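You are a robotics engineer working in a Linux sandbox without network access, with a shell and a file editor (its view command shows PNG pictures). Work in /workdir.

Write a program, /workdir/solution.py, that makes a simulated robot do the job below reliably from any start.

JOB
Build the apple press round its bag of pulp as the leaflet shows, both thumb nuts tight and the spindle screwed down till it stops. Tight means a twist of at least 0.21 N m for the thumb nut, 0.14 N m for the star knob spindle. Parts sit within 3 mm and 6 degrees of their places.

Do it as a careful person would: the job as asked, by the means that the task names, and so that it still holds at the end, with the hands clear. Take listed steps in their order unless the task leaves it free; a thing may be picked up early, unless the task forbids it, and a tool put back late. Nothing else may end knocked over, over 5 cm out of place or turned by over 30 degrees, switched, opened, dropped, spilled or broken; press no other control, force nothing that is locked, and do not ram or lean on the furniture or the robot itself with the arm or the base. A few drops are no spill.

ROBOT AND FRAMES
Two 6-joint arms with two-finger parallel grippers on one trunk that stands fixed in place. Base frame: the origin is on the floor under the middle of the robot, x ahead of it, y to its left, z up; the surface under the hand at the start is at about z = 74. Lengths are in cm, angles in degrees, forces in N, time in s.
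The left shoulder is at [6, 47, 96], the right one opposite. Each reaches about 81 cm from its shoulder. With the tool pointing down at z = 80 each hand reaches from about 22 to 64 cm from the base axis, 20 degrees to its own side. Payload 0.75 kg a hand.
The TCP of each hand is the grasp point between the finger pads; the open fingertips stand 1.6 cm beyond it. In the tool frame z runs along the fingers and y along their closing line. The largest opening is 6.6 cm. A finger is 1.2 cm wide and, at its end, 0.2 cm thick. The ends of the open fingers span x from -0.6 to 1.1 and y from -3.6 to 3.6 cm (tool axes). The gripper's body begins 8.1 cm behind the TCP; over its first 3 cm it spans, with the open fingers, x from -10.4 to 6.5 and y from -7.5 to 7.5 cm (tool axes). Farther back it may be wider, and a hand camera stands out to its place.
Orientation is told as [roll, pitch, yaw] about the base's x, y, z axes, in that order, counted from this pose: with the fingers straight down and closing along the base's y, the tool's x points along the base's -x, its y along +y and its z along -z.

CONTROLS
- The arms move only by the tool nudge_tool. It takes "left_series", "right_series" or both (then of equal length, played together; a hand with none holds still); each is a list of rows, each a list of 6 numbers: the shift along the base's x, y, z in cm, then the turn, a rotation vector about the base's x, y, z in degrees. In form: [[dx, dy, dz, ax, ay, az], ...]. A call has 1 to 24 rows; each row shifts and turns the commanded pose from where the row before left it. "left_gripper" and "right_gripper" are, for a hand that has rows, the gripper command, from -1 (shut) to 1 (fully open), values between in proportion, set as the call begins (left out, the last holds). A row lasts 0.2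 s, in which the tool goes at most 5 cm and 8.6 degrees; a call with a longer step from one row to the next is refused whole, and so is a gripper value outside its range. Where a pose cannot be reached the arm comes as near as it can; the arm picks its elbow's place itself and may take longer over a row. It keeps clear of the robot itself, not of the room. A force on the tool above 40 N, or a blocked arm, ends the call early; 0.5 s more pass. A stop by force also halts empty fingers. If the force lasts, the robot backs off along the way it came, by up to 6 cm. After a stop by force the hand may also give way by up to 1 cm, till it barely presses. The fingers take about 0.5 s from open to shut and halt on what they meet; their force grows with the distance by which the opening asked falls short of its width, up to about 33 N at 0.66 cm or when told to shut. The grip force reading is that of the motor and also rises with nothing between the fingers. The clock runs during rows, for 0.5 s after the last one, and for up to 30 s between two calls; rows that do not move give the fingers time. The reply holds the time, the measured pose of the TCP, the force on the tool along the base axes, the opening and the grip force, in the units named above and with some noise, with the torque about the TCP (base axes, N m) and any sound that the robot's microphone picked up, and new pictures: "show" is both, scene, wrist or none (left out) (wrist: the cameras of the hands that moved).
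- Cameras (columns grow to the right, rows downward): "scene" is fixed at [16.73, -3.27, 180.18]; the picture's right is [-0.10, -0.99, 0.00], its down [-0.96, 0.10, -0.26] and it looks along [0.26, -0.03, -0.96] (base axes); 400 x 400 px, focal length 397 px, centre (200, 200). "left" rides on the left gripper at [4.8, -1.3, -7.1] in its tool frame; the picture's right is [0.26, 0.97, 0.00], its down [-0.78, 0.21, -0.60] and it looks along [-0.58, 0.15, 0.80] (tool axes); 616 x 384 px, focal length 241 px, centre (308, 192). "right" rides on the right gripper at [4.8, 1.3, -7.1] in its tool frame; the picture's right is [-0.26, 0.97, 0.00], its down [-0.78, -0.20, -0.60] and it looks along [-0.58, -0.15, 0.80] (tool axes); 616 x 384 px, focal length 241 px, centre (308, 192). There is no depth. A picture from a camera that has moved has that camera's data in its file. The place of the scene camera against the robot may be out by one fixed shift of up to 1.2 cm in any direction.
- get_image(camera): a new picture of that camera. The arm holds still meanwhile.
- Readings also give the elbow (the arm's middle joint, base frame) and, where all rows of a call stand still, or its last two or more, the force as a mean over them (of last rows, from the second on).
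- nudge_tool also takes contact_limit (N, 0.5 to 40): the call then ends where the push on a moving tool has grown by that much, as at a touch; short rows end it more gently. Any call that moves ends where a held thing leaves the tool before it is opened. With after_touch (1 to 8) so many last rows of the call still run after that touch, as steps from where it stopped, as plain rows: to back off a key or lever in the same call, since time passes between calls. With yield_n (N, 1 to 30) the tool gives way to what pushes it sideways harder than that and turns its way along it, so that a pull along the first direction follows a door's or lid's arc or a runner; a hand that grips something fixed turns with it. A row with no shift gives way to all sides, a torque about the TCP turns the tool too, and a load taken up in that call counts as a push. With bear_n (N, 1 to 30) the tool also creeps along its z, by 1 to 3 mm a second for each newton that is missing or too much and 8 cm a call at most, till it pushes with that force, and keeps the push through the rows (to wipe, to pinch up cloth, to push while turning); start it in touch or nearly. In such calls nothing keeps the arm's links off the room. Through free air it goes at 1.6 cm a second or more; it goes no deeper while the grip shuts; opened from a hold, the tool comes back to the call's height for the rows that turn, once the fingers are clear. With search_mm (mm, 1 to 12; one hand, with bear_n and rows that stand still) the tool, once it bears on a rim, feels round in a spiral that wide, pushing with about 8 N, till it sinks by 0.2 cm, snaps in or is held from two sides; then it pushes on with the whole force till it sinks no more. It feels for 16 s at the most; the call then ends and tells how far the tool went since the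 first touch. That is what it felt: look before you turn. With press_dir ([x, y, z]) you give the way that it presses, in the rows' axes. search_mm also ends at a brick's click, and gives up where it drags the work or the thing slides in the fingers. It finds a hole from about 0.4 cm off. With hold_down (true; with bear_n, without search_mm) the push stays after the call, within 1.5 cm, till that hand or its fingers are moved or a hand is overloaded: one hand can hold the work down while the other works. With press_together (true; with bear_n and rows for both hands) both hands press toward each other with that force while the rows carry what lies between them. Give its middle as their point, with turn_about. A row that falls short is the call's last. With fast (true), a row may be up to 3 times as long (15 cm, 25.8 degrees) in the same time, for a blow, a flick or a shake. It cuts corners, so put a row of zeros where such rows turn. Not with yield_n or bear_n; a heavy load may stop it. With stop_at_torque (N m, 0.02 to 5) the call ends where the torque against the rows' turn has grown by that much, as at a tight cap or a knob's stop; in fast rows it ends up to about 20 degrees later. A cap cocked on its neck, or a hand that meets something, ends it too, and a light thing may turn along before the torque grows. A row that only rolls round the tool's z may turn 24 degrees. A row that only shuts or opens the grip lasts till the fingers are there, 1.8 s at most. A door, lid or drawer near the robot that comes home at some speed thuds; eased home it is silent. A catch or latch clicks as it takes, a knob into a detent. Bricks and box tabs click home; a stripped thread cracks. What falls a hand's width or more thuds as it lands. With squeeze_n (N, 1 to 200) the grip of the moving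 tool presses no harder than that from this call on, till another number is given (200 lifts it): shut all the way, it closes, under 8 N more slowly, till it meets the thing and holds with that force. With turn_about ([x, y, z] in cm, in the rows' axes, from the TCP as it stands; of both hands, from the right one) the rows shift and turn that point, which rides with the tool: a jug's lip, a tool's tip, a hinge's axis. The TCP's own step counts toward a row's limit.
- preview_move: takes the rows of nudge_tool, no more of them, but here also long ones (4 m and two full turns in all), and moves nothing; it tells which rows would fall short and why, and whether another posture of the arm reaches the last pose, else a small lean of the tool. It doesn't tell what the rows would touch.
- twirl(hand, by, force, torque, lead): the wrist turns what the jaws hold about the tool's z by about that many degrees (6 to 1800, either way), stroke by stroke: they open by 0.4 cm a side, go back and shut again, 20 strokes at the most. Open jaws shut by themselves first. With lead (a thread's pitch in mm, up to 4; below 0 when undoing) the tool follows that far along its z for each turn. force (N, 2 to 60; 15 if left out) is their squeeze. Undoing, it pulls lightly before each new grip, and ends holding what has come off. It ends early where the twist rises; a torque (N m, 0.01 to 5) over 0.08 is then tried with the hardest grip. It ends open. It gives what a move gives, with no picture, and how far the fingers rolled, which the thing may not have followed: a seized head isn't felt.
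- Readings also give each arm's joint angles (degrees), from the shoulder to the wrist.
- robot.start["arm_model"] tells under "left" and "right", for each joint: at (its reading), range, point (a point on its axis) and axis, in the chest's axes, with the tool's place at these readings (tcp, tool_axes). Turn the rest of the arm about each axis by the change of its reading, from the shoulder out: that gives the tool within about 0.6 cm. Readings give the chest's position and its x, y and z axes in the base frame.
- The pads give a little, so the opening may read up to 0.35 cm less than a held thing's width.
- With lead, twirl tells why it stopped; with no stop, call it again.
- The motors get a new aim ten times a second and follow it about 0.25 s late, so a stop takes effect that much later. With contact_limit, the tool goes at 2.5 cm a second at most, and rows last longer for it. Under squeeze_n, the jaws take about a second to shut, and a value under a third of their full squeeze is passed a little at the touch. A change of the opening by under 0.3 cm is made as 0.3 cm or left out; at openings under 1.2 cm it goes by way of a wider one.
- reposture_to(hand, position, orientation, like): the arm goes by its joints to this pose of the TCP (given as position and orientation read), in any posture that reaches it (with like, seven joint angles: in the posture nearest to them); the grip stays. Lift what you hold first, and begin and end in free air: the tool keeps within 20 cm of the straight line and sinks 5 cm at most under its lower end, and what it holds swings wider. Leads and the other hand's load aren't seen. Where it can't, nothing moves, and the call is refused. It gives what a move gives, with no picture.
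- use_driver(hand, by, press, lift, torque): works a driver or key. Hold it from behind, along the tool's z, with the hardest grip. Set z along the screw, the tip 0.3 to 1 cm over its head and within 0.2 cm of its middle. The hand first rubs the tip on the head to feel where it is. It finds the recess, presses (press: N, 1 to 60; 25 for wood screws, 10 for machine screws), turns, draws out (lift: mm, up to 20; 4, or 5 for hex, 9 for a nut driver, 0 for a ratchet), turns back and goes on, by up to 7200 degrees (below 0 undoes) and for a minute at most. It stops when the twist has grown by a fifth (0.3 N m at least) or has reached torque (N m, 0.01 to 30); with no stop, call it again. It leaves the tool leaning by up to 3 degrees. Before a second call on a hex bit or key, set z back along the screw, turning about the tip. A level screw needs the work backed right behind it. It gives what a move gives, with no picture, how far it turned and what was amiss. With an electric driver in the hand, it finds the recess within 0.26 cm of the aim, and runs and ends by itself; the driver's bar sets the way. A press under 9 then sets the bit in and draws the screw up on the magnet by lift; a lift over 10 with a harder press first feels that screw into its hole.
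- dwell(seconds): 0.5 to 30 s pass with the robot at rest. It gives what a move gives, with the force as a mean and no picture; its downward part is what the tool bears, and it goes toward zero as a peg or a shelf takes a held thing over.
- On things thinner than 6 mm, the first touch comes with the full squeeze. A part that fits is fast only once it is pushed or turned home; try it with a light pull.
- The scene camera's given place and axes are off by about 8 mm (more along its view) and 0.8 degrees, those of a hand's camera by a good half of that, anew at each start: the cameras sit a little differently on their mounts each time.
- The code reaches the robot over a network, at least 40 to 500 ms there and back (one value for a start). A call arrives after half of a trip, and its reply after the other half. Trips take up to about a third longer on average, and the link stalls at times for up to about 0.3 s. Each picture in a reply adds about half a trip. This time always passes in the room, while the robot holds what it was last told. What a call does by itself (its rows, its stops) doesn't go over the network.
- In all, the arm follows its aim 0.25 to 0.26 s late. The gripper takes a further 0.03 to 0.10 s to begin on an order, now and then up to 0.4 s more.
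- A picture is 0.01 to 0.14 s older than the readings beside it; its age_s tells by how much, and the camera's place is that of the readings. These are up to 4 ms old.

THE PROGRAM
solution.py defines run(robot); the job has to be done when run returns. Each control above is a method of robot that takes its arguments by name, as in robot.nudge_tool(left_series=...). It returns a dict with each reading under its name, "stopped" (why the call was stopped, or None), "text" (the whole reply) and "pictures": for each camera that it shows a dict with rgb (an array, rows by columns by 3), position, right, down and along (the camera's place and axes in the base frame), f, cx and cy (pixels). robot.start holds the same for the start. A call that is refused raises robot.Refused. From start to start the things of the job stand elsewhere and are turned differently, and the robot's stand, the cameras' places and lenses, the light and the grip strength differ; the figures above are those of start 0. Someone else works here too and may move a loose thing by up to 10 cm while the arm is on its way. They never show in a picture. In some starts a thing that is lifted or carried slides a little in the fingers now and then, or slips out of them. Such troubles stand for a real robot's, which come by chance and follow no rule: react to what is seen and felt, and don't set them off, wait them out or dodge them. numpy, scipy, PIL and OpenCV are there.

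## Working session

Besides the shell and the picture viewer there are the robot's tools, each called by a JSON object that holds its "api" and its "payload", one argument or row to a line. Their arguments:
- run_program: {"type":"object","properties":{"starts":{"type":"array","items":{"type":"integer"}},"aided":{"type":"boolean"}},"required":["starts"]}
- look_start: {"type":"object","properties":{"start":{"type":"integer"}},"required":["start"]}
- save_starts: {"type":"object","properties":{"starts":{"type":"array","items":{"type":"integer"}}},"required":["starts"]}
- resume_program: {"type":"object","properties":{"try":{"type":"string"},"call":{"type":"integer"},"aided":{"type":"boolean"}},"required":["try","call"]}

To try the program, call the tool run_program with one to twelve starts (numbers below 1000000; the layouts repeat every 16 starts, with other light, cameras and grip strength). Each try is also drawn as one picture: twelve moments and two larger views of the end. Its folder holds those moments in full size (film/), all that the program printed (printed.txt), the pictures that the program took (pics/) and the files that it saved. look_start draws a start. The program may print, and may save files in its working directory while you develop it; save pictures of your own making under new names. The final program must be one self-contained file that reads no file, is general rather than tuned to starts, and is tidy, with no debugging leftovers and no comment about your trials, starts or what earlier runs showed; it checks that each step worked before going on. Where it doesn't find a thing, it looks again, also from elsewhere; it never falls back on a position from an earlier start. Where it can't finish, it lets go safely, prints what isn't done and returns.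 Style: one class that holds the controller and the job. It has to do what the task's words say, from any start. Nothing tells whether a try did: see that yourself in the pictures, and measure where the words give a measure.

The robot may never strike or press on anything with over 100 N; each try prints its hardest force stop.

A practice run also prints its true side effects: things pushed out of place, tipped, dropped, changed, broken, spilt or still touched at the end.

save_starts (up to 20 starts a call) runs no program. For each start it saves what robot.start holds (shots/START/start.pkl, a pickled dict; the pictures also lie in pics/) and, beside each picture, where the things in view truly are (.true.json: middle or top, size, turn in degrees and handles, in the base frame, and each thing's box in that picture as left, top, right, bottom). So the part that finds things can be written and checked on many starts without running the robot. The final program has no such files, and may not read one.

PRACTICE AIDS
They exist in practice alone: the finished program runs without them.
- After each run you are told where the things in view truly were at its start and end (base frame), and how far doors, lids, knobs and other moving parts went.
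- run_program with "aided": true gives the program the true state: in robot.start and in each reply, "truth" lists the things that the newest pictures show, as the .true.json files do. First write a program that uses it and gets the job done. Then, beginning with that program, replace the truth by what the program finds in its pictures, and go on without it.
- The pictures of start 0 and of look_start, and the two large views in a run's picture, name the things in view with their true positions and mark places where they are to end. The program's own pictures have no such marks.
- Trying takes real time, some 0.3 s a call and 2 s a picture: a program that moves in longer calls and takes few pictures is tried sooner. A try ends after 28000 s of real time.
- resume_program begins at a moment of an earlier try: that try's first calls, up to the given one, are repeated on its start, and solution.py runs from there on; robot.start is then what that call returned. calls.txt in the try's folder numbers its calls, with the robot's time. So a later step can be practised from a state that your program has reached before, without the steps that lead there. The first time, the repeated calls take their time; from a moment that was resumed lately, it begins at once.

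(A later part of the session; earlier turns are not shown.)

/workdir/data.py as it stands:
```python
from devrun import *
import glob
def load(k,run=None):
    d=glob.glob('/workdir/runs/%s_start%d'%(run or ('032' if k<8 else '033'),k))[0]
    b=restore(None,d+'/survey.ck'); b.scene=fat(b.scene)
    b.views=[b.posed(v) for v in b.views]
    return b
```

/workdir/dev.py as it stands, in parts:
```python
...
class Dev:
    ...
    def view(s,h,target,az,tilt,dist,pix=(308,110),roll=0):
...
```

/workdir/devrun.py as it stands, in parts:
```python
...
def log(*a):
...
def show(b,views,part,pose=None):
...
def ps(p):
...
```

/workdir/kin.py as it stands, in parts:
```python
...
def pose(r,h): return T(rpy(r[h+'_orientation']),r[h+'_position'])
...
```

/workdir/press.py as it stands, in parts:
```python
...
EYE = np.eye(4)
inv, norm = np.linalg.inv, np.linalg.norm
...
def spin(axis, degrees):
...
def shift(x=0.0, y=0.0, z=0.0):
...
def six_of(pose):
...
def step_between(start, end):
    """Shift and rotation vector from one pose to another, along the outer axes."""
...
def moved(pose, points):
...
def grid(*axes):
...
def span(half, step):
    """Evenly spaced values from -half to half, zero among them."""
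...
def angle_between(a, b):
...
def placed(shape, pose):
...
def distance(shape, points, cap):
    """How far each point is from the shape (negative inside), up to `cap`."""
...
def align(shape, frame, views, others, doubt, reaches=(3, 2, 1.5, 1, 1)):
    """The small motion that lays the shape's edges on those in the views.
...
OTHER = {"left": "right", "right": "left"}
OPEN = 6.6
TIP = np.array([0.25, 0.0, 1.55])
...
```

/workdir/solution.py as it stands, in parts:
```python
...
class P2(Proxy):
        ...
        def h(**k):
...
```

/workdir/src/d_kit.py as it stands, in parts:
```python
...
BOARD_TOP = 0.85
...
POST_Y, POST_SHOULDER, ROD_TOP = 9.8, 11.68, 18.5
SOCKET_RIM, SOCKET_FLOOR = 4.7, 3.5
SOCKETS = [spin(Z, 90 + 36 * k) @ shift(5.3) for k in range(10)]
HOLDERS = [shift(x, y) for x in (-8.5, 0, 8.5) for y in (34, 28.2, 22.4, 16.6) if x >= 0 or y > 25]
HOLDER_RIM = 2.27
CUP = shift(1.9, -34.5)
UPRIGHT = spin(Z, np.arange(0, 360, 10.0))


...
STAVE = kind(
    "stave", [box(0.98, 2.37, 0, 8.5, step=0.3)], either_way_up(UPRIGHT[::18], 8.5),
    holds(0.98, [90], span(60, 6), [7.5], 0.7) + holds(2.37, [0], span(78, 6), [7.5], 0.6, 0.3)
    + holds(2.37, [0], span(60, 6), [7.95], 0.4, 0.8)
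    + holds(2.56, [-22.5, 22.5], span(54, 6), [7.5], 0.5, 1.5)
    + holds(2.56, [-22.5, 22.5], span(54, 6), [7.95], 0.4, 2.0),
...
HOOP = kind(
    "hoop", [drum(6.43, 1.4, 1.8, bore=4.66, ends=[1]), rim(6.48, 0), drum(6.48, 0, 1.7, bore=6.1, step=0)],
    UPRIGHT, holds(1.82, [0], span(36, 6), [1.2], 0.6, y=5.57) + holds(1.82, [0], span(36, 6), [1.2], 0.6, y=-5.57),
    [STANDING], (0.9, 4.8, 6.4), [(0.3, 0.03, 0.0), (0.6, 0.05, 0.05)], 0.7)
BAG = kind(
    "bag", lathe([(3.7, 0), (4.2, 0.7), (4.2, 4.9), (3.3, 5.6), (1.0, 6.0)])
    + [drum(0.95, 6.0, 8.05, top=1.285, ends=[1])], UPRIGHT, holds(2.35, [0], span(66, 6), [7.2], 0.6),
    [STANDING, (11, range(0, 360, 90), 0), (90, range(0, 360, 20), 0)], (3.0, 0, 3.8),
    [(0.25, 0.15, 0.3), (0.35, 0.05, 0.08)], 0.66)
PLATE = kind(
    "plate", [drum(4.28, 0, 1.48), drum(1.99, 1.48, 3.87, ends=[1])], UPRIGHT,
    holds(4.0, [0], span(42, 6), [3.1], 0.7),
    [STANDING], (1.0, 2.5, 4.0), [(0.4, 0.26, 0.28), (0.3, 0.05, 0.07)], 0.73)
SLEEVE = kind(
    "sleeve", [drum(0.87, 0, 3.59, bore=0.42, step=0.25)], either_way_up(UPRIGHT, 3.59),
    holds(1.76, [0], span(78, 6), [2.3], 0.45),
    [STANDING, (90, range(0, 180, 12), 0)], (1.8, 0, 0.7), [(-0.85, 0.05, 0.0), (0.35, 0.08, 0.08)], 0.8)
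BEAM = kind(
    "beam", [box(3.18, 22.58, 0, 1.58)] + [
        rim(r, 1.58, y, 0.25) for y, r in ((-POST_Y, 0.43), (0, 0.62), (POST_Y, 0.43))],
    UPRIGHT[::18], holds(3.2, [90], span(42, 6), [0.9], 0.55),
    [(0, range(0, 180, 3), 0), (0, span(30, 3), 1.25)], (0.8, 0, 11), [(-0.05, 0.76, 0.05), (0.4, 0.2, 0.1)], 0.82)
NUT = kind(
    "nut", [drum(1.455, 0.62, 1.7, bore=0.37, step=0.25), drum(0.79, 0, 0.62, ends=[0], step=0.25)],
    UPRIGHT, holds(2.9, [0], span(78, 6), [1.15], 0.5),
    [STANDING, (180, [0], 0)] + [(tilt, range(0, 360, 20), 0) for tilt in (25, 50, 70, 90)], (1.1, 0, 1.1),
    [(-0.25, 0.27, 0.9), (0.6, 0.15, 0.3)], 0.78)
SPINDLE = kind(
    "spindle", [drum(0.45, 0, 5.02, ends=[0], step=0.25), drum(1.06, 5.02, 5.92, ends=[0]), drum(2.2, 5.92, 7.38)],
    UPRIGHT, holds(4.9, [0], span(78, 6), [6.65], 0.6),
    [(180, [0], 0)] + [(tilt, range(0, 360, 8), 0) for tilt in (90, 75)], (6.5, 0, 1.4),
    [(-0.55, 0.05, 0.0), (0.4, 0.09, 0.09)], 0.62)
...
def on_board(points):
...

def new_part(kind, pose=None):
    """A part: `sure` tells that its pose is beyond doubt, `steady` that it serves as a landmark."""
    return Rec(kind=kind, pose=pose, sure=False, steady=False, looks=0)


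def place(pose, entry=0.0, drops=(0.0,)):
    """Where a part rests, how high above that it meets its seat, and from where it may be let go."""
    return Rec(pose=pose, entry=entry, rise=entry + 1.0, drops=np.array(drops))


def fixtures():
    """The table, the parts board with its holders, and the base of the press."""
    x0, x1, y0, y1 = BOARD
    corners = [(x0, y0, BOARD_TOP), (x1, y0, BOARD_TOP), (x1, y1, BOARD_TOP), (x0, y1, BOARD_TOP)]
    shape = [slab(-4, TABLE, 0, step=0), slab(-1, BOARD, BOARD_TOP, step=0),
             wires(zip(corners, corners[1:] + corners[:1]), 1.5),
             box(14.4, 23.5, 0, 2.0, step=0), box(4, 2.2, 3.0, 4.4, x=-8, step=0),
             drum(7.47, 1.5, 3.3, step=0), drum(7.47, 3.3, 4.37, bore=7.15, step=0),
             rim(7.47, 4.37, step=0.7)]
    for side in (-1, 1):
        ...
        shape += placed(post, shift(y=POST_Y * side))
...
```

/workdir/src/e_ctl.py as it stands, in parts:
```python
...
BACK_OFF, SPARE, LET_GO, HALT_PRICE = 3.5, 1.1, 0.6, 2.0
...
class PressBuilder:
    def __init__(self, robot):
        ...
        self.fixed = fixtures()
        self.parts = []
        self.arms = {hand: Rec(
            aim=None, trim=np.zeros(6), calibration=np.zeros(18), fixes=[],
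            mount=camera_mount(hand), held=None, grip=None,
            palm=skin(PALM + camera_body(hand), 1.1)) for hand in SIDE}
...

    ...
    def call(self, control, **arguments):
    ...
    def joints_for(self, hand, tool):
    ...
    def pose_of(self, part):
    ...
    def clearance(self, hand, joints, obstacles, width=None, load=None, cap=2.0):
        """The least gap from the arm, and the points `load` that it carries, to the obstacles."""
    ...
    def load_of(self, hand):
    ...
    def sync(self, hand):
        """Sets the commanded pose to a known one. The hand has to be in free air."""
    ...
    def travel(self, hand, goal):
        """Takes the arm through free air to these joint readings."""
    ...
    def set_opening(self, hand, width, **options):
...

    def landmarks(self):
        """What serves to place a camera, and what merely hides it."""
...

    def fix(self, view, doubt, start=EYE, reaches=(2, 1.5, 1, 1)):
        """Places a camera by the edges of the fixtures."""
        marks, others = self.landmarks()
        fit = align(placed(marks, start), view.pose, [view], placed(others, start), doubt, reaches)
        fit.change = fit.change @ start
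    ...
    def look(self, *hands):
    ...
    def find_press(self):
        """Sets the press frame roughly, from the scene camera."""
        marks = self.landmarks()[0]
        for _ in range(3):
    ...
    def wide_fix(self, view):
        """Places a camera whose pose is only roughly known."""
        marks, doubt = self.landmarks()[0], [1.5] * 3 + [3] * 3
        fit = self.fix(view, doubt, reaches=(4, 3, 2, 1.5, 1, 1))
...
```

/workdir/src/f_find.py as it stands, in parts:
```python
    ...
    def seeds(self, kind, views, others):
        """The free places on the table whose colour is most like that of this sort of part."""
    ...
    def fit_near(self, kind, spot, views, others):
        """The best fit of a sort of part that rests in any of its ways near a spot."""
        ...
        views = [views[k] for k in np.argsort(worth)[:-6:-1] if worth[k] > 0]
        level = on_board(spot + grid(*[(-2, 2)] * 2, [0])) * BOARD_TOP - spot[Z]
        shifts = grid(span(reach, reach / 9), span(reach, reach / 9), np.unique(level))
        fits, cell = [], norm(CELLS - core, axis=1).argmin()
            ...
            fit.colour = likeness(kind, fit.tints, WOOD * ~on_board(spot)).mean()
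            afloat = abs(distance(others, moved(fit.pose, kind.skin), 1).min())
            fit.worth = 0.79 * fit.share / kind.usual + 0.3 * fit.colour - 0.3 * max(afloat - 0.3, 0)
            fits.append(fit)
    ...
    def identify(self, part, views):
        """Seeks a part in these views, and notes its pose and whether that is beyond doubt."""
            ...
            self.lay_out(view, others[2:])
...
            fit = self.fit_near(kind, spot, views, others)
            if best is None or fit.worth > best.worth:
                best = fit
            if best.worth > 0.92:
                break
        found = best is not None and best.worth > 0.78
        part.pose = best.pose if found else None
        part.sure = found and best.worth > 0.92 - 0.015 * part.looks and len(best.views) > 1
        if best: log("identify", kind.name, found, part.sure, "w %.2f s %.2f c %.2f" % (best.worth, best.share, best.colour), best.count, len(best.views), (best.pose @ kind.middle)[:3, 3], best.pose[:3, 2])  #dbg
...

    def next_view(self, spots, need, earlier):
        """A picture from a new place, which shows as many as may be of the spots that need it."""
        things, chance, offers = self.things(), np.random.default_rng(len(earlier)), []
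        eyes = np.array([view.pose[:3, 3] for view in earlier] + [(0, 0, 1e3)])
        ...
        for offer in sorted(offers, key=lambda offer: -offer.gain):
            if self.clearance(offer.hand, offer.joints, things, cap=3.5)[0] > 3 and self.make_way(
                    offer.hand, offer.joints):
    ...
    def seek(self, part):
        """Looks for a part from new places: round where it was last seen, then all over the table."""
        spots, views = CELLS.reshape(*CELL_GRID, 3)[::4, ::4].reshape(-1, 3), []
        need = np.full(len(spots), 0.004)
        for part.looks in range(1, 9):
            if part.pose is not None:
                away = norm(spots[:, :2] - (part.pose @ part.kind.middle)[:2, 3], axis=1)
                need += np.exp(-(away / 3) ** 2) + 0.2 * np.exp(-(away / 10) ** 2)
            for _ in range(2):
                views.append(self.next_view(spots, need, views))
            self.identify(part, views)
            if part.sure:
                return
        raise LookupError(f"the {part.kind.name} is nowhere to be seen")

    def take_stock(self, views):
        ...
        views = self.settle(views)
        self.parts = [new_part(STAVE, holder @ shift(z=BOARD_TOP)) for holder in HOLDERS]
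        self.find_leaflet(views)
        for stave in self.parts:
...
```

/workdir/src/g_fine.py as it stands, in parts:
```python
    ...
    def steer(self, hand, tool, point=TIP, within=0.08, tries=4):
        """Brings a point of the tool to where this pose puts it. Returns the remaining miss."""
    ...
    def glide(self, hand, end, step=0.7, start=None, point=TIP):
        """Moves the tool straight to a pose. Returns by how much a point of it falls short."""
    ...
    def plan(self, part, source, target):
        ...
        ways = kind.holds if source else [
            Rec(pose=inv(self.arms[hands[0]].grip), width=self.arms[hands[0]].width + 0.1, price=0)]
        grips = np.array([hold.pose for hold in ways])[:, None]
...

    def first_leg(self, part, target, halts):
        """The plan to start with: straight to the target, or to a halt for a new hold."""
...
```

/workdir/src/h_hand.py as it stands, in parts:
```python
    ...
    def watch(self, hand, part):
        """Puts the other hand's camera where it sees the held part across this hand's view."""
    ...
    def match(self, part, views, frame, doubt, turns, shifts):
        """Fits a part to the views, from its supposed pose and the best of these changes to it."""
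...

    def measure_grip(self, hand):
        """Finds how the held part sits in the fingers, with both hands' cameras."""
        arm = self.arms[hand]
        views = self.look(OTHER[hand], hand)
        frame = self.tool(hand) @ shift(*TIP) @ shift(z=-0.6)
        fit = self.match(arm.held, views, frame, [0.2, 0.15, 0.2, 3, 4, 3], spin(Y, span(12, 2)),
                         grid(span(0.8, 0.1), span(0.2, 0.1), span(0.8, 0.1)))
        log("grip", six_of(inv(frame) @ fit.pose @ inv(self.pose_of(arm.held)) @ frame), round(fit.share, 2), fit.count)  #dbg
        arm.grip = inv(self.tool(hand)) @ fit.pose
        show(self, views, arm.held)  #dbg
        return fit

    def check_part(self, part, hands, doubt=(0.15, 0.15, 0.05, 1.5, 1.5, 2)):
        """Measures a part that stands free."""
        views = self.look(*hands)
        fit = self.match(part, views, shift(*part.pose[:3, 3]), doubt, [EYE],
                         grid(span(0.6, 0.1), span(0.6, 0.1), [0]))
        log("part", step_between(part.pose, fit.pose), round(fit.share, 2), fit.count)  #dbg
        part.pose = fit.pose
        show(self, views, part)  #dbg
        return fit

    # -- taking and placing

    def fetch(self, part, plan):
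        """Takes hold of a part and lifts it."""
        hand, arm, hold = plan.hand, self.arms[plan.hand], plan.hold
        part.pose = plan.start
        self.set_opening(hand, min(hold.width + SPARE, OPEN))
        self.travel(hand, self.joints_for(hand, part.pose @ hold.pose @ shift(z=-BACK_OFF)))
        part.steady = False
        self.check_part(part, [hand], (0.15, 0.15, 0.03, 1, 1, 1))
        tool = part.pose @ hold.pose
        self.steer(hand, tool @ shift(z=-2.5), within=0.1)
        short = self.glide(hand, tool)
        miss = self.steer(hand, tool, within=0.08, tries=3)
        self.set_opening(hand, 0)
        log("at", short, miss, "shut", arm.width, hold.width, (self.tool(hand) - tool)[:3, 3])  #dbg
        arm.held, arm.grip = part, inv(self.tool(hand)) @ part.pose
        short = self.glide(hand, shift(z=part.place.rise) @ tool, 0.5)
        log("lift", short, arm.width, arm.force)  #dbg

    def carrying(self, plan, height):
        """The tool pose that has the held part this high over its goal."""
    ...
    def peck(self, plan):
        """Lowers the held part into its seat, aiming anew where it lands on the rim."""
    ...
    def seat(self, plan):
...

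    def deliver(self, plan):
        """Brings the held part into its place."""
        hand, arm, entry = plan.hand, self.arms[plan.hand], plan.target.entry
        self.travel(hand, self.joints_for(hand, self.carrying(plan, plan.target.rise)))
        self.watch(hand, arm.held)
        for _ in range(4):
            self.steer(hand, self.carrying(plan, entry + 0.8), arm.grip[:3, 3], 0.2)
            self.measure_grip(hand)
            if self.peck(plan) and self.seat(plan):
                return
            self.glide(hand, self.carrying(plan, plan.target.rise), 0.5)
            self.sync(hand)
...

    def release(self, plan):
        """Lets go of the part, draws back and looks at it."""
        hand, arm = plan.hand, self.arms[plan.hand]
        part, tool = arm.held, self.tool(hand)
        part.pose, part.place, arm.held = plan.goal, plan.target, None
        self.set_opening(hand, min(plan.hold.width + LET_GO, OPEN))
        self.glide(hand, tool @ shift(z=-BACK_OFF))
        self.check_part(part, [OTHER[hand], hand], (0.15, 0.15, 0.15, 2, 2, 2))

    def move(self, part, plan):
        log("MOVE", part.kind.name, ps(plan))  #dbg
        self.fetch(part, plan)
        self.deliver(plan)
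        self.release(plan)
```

```bash
cd /workdir && python - <<'EOF'
s=open('src/d_kit.py').read()
a=s.index('def new_part'); b=s.index('def fixtures')
s=s[:a]+'''def new_part(kind, pose=None):
    """A part; `sure` tells that its pose is beyond doubt."""
    return Rec(kind=kind, pose=pose, sure=False, looks=0)


def place(pose, entry=0.0, drops=(0.0,), within=0.45):
    """Where a part rests, how high above that it meets its seat, and from where it may be let go."""
    return Rec(pose=pose, entry=entry, rise=entry + 1.0, drops=np.array(drops), within=within)


def sits(part, where):
    """Whether a part is in this place."""
    turn = six_of(inv(where.pose @ part.kind.turns) @ part.pose)[:, 3:] * (1, 1, 0.4)
    return norm(((part.pose - where.pose) @ part.kind.middle)[:3, 3]) < where.within and norm(
        turn, axis=1).min() < 5.5


'''+s[b:]
open('src/d_kit.py','w').write(s)

s=open('src/e_ctl.py').read()
a=s.index('    def landmarks'); b=s.index('    def fix(')
s=s[:a]+s[b:]
s=s.replace('''        marks, others = self.landmarks()
        fit = align(placed(marks, start), view.pose, [view], placed(others, start), doubt, reaches)''','''        others = placed(self.things()[len(self.fixed):], start)
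        fit = align(placed(self.fixed, start), view.pose, [view], others, doubt, reaches)''')
s=s.replace("marks = self.landmarks()[0]","marks = self.fixed").replace("marks, doubt = self.landmarks()[0], ","marks, doubt = self.fixed, ")
s=s.replace('''        self.parts = []
''','''        self.parts = [new_part(STAVE, holder @ shift(z=BOARD_TOP)) for holder in HOLDERS]
''')
s=s.replace("held=None, grip=None,","held=None, grip=None, gauge=0.0,")
open('src/e_ctl.py','w').write(s)

s=open('src/f_find.py').read()
s=s.replace('''        self.parts = [new_part(STAVE, holder @ shift(z=BOARD_TOP)) for holder in HOLDERS]
''','')
s=s.replace('''        level = on_board(spot + grid(*[(-2, 2)] * 2, [0])) * BOARD_TOP - spot[Z]
''','''        level = np.append(on_board(spot + grid(*[(-2, 2)] * 2, [0])) * BOARD_TOP - spot[Z], 0)
''').replace("np.unique(level))","np.unique(level.round(1)))")
s=s.replace('''            afloat = abs(distance(others, moved(fit.pose, kind.skin), 1).min())
            fit.worth = 0.79 * fit.share / kind.usual + 0.3 * fit.colour - 0.3 * max(afloat - 0.3, 0)''','''            gap = distance(others, moved(fit.pose, kind.skin), 1.5).min()
            fit.worth = 0.79 * fit.share / kind.usual + 0.3 * (fit.colour - max(gap - 0.3, -gap - 0.8, 0))''')
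s=s.replace('''        for spot in islice(self.seeds(kind, views, others[2:]), 20 if kind.radii[1] < 3 else 8):
            fit = self.fit_near(kind, spot, views, others)
            if best is None or fit.worth > best.worth:
                best = fit
            if best.worth > 0.92:
                break
''','''        spots = list(islice(self.seeds(kind, views, others[2:]), 20 if kind.radii[1] < 3 else 8))
        if part.pose is not None:
            spots.insert(0, np.append((part.pose @ kind.core)[:2, 3], moved(part.pose, kind.skin)[:, Z].min()))
        for spot in spots:
            fit = self.fit_near(kind, spot, views, others)
            if best is None or fit.worth > best.worth:
                best = fit
            if best.worth > 0.92:
                break
''')
s=s.replace("        part.pose = best.pose if found else None\n","        part.pose = best.pose if found else part.pose\n")
s=s.replace('''            self.identify(part, views)
            if part.sure:
                return
''','''            self.identify(part, views)
            if part.sure:
                return
''')
s=s.replace('''            if part.pose is not None:
                away = norm(spots[:, :2] - (part.pose @ part.kind.middle)[:2, 3], axis=1)
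                need += np.exp(-(away / 3) ** 2) + 0.2 * np.exp(-(away / 10) ** 2)
''','''            if part.pose is not known:
                known = part.pose
                away = norm(spots[:, :2] - (known @ part.kind.middle)[:2, 3], axis=1)
                need += np.exp(-(away / 3) ** 2) + 0.15 * np.exp(-(away / 11) ** 2)
''').replace("need = np.full(len(spots), 0.004)","need, known = np.full(len(spots), 0.004), None")
s=s.replace('''            for _ in range(2):
                views.append(self.next_view(spots, need, views))
''','''            for _ in range(2):
                views.append(self.next_view(part, spots, need, views))
''').replace("def next_view(self, spots, need, earlier):","def next_view(self, part, spots, need, earlier):").replace("things, chance, offers = self.things(), np","things, chance, offers = self.things(part), np").replace("self.clearance(offer.hand, offer.joints, things, cap=3.5)","self.clearance(offer.hand, offer.joints, self.things(), cap=3.5)")
open('src/f_find.py','w').write(s)

s=open('src/g_fine.py').read()
a=s.index('    def first_leg')
s=s[:a]+'''    def source_of(self, part):
        """The place where a part is, with the lift that gets it clear; None if it is in a hand."""
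        if any(arm.held is part for arm in self.arms.values()):
            return None
        others, points = self.things(part), moved(part.pose, part.kind.skin)
        for entry in np.arange(0, 9.5, 0.3):
            if distance(others, points + (0, 0, entry + 0.5), 1).min() > 0.35:
                break
        return place(part.pose, entry)

    def halts(self, part):
        """Free places where a part can be set down to be taken anew."""
        kind = part.kind
        if kind is STAVE:
            places = [socket_place(k) for k in SOCKET_ORDER[:-5:-1]] + [
                place(holder @ shift(z=BOARD_TOP), HOLDER_RIM - BOARD_TOP) for holder in HOLDERS[::-1]]
        elif kind is SPINDLE:
            places = [place(CUP @ shift(z=BOARD_TOP), 2.95)]
        else:
            places = [place(shift(x, y, BOARD_TOP)) for x, y in CLEARINGS]
        things = self.things(part)
        others, room = (things[len(self.fixed):], 0.3) if places[0].entry else (things[2:], 1.5)
        return [one for one in places if distance(others, moved(one.pose, kind.skin), 2).min() > room][:5]

    def first_leg(self, part, target):
        """The plan to start with: straight to the target, or to a halt for a new hold."""
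        source = self.source_of(part)
        best = self.plan(part, source, target)
        halts = [halt for halt in self.halts(part) if source is None or not sits(part, halt)]
        for halt in halts:
            if best is not None and best.cost < 2 * HALT_PRICE:
                break
            last = self.plan(part, halt, target)
            first = last and self.plan(part, source, halt)
            if first and (best is None or first.cost + last.cost + HALT_PRICE < best.cost):
                first.cost += last.cost + HALT_PRICE
                best = first
        for halt in halts:
            best = best or self.plan(part, source, halt)
        if best is None:
            raise RuntimeError(f"neither hand can take the {part.kind.name} to its place")
        return best
'''
s=s.replace('''            Rec(pose=inv(self.arms[hands[0]].grip), width=self.arms[hands[0]].width + 0.1, price=0)]''','''            Rec(pose=inv(self.arms[hands[0]].grip), width=self.arms[hands[0]].gauge + 0.1, price=0)]''')
open('src/g_fine.py','w').write(s)

s=open('src/d_kit.py').read()
s=s.replace('''def sits(part''','''def socket_place(k):
    return place(SOCKETS[k] @ shift(z=SOCKET_FLOOR), SOCKET_RIM - SOCKET_FLOOR, (0, 0.4, 0.7))


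def sits(part''')
s=s.replace('''HOLDERS = [''','''SOCKET_ORDER = (7, 8, 6, 9, 5, 0, 4, 1, 3, 2)
HOLDERS = [''',1)
s=s.replace('''CUP = shift(1.9, -34.5)
''','''CUP = shift(1.9, -34.5)
CLEARINGS = [(-14, 5), (-14, -5), (-13, 14), (-11, -15), (-4, 19), (-10, -23), (2, -19), (-13.5, 26), (-10, -32)]
''')
s=s.replace("HOLDERS = [shift(x, y) for x in (-8.5, 0, 8.5) for y","HOLDERS = [shift(x, y) for x in (8.5, 0, -8.5) for y")
open('src/d_kit.py','w').write(s)

s=open('src/h_hand.py').read()
a=s.index('    def measure_grip')
s=s[:a]+'''    def measure_grip(self, hand):
        """Finds how the held part sits in the fingers, with both hands' cameras."""
        arm = self.arms[hand]
        views = self.look(OTHER[hand], hand)
        if arm.width < arm.gauge - 0.3 - 0.12 * arm.gauge:
            raise RuntimeError(f"the {arm.held.kind.name} has slipped")
        frame = self.tool(hand) @ shift(*TIP) @ shift(z=-0.6)
        for reach in 1, 2.5:
            fit = self.match(arm.held, views, frame, [0.2, 0.15, 0.2, 3, 4, 3], spin(Y, span(12 * reach, 2)),
                             grid(span(0.8 * reach, 0.1), span(0.2, 0.1), span(0.8 * reach, 0.1)))
            log("grip", six_of(inv(frame) @ fit.pose @ inv(self.pose_of(arm.held)) @ frame), round(fit.share, 2), fit.count)  #dbg
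            if fit.share > 0.8 * arm.held.kind.usual:
                break
        arm.grip = inv(self.tool(hand)) @ fit.pose
        show(self, views, arm.held)  #dbg

    def check_part(self, part, hands, doubt):
        """Measures a part that stands free, and notes whether it is there at all."""
        views = self.look(*hands)
        fit = self.match(part, views, shift(*part.pose[:3, 3]), doubt, [EYE],
                         grid(span(1, 0.1), span(1, 0.1), [0]))
        log("part", step_between(part.pose, fit.pose), round(fit.share, 2), fit.count)  #dbg
        show(self, views, part, fit.pose)  #dbg
        part.sure = fit.share > 0.72 * part.kind.usual
        if part.sure:
            part.pose = fit.pose

    # -- taking and placing

    def fetch(self, part, plan):
        """Takes hold of a part and lifts it."""
        hand, arm, hold = plan.hand, self.arms[plan.hand], plan.hold
        part.pose, rise = plan.start, self.source_of(part).rise
        self.set_opening(hand, min(hold.width + SPARE, OPEN))
        self.travel(hand, self.joints_for(hand, part.pose @ hold.pose @ shift(z=-BACK_OFF)))
        self.check_part(part, [hand], (0.15, 0.15, 0.03, 1, 1, 1))
        if not part.sure or norm((part.pose - plan.start)[:3, 3]) > 0.6:
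            raise RuntimeError(f"the {part.kind.name} isn't where it was")
        tool, part.sure = part.pose @ hold.pose, False
        self.steer(hand, tool @ shift(z=-2.5), within=0.1)
        short = self.glide(hand, tool)
        if norm(short) > 0.9:
            raise RuntimeError(f"the fingers don't get round the {part.kind.name}")
        miss = self.steer(hand, tool, within=0.1, tries=3)
        self.set_opening(hand, 0)
        log("at", short, miss, "shut", arm.width, hold.width, (self.tool(hand) - tool)[:3, 3])  #dbg
        if abs(arm.width + 0.1 - hold.width) > 0.25 + 0.12 * hold.width:
            self.set_opening(hand, min(hold.width + SPARE, OPEN))
            raise RuntimeError(f"the fingers have missed the {part.kind.name}")
        arm.held, arm.grip, arm.gauge = part, inv(self.tool(hand)) @ part.pose, arm.width
        short = self.glide(hand, shift(z=rise) @ tool, 0.5)
        log("lift", short, arm.width, arm.force)  #dbg

'''+s[s.index('    def carrying'):s.index('    def deliver')]+'''    def deliver(self, plan):
        """Brings the held part into its place."""
        hand, arm, entry = plan.hand, self.arms[plan.hand], plan.target.entry
        self.travel(hand, self.joints_for(hand, self.carrying(plan, plan.target.rise)))
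        self.watch(hand, arm.held)
        for _ in range(3):
            self.steer(hand, self.carrying(plan, entry + 0.8), arm.grip[:3, 3], 0.2)
            before = arm.grip
            self.measure_grip(hand)
            slid = step_between(inv(before), inv(arm.grip))
            if norm(slid * (1, 1, 1, 0.1, 0.1, 0.1)) > 1:
                raise RuntimeError(f"the {arm.held.kind.name} has slid in the fingers")
            if self.peck(plan) and self.seat(plan):
                return
            self.glide(hand, self.carrying(plan, plan.target.rise), 0.5)
            self.sync(hand)
        raise RuntimeError(f"the {arm.held.kind.name} doesn't go in")

    def release(self, plan):
        """Lets go of the part, draws back and looks at it."""
        hand, arm = plan.hand, self.arms[plan.hand]
        part, tool = arm.held, self.tool(hand)
        part.pose, arm.held = plan.goal, None
        self.set_opening(hand, min(plan.hold.width + LET_GO, OPEN))
        self.glide(hand, tool @ shift(z=-BACK_OFF))
        self.check_part(part, [OTHER[hand], hand], (0.15, 0.15, 0.15, 2, 2, 2))

    def recover(self):
        """Gets the hands clear after a step has gone wrong, and notes what they have lost."""
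        self.call("dwell", seconds=0.5)
        for hand, arm in self.arms.items():
            if arm.held is not None and arm.width < 0.5 * arm.gauge:
                arm.held.pose, arm.held.sure, arm.held = self.pose_of(arm.held), False, None
            tool, others = self.tool(hand), self.things(arm.held)
            if self.clearance(hand, arm.joints, others, load=self.load_of(hand))[0] < 1:
                away = tool @ shift(z=-BACK_OFF) if arm.held is None else shift(z=1) @ tool
                try:
                    self.glide(hand, away)
                except RuntimeError as trouble:
                    print(trouble)
                self.sync(hand)

    def install(self, part, target):
        """Gets a part into its place, whatever happens to it on the way."""
        for _ in range(12):
            try:
                loose = self.arms["left"].held is not part and self.arms["right"].held is not part
                if loose and not part.sure:
                    self.seek(part)
                if loose and sits(part, target):
                    return
                plan = self.first_leg(part, target)
                log("MOVE", part.kind.name, ps(plan))  #dbg
                if loose:
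                    self.fetch(part, plan)
                self.deliver(plan)
                self.release(plan)
            except (RuntimeError, self.robot.Refused) as trouble:
                print(f"{trouble}; trying again")
                log("TROUBLE", trouble)  #dbg
                self.recover()
        raise LookupError(f"the {part.kind.name} won't go into its place")
'''
open('src/h_hand.py','w').write(s)
open('src/j_job.py','w').write('''
    # -- the job

    def steps(self):
        """The parts with their places, in the leaflet's order."""
        def of(kind):
            return [part for part in self.parts if part.kind is kind]

        def posts(kind):
            parts = sorted(of(kind), key=lambda part: 0 if part.pose is None else -part.pose[Y, 3])
            return zip(parts, (POST_Y, -POST_Y))

        yield from zip(of(STAVE), map(socket_place, SOCKET_ORDER))
        yield of(HOOP)[0], place(shift(z=10.6), 1.4, within=0.3)
        yield of(BAG)[0], place(shift(z=SOCKET_FLOOR), 8.9, within=0.26)
        yield of(PLATE)[0], place(shift(z=9.3), 3.1, within=0.26)
        for sleeve, y in posts(SLEEVE):
            yield sleeve, place(shift(0, y, POST_SHOULDER), ROD_TOP - POST_SHOULDER, (0, 1, 2))
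        yield of(BEAM)[0], place(shift(z=15.28), ROD_TOP - 15.28, within=0.3)
        for nut, y in posts(NUT):
            yield nut, place(shift(0, y, 17.63), ROD_TOP - 17.63)
        yield of(SPINDLE)[0], place(shift(z=16.4), 0.5)
''')
EOF
./build.sh; cat > t16.py <<'EOF'
from data import *
press.log=lambda *a: None
for k in map(int,sys.argv[1:]):
    b=load(k); F,leaf=pickle.load(open('v/found%d.pkl'%k,'rb')); b.fixed.append(leaf)
    b.parts=[new_part(STAVE,h@shift(z=.85)) for h in HOLDERS]+[new_part(getattr(press,n.upper()),p if p is not None else shift(2.55,-19,.85)) for n,p in F[10:]]
    out=[]; t=time.time()
    for part,target in b.steps():
        if part.kind is STAVE: part.pose=target.pose; continue
        legs=[]
        for _ in range(4):
            try: p=b.first_leg(part,target)
            except RuntimeError: legs.append('NONE'); break
            legs.append('%s%d:%.0f'%(p.hand[0],angle_between(p.hold.pose[:3,2],np.array([0,0,-1.])),p.cost)); part.pose=p.goal
            if p.target is target: break
        part.pose=target.pose; out.append(part.kind.name[:3]+' '+'>'.join(legs))
    print(k,' | '.join(out),round(time.time()-t),flush=True)
EOF
export OMP_NUM_THREADS=1 OPENBLAS_NUM_THREADS=1; (python -W ignore t16.py 0 1 2 3 4 5 6 7 > v/o1.txt 2>&1 &  python -W ignore t16.py 8 9 10 11 12 13 14 15 > v/o2.txt 2>&1; wait); cat v/o1.txt v/o2.txt
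```

```text
0 hoo r0:1 | bag r12:1 | pla r12:1 | sle l24:1 | sle r72:6 | bea r18:1 | nut l30:3 | nut l12:5>r6:1 | spi r48:3 8
1 hoo r24:3 | bag r36:3 | pla r30:2 | sle l6:1 | sle l42:3 | bea r42:3 | nut l6:1 | nut l42:4 | spi r48:2 2
2 hoo NONE | bag r24:2 | pla r24:1 | sle l36:2 | sle l18:4>r18:1 | bea r36:4 | nut l36:3 | nut r36:3 | spi r48:4 3
3 hoo r0:2 | bag r12:1 | pla r12:1 | sle l42:3 | sle r12:1 | bea r18:1 | nut l30:2 | nut r12:1 | spi r54:3 2
4 hoo r24:3 | bag r30:3 | pla r30:2 | sle l30:2 | sle r66:6 | bea r36:5 | nut l30:2 | nut l6:5>r18:1 | spi r48:2 7
5 hoo NONE | bag r24:1 | pla r24:1 | sle l42:5 | sle r24:1 | bea r30:4 | nut l36:3 | nut r42:4 | spi r48:4 10
6 hoo r18:3 | bag r30:3 | pla r30:2 | sle l66:6 | sle l42:3 | bea r30:5 | nut l6:1 | nut l42:3 | spi NONE 6
7 hoo r0:2 | bag r18:1 | pla r12:1 | sle l30:1 | sle r0:1 | bea r18:2 | nut l30:2 | nut r24:2 | spi r48:3 2
8 hoo r0:1 | bag r12:1 | pla r12:1 | sle l54:4 | sle r24:1 | bea r18:1 | nut l24:2 | nut r6:1 | spi r48:2 3
9 hoo r0:1 | bag r0:1 | pla r0:0 | sle l30:1 | sle l24:4>r6:0 | bea r0:1 | nut l30:2 | nut r0:1 | spi r72:5 3
10 hoo r24:3 | bag r30:3 | pla r30:2 | sle l30:2 | sle l78:10 | bea r36:6 | nut l24:2 | nut r24:2 | spi r42:2 5
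11 hoo r24:3 | bag r30:3 | pla r30:2 | sle l30:1 | sle l12:4>r18:1 | bea r36:7 | nut l24:2 | nut l78:8 | spi r54:3 3
12 hoo r12:2 | bag r24:2 | pla r24:1 | sle r66:5 | sle r12:1 | bea r30:5 | nut l36:2 | nut r42:3 | spi r54:3 5
13 hoo r12:2 | bag r24:2 | pla r24:1 | sle l36:2 | sle r12:1 | bea r30:4 | nut l36:3 | nut r24:2 | spi r78:5 2
14 hoo r24:3 | bag r30:2 | pla r30:2 | sle l30:2 | sle l30:4>r18:1 | bea r36:6 | nut l30:2 | nut r18:1 | spi r42:2 3
15 hoo r12:1 | bag r18:1 | pla r12:1 | sle l24:1 | sle r6:1 | bea r24:2 | nut l24:2 | nut l72:7 | spi r48:3 4
```

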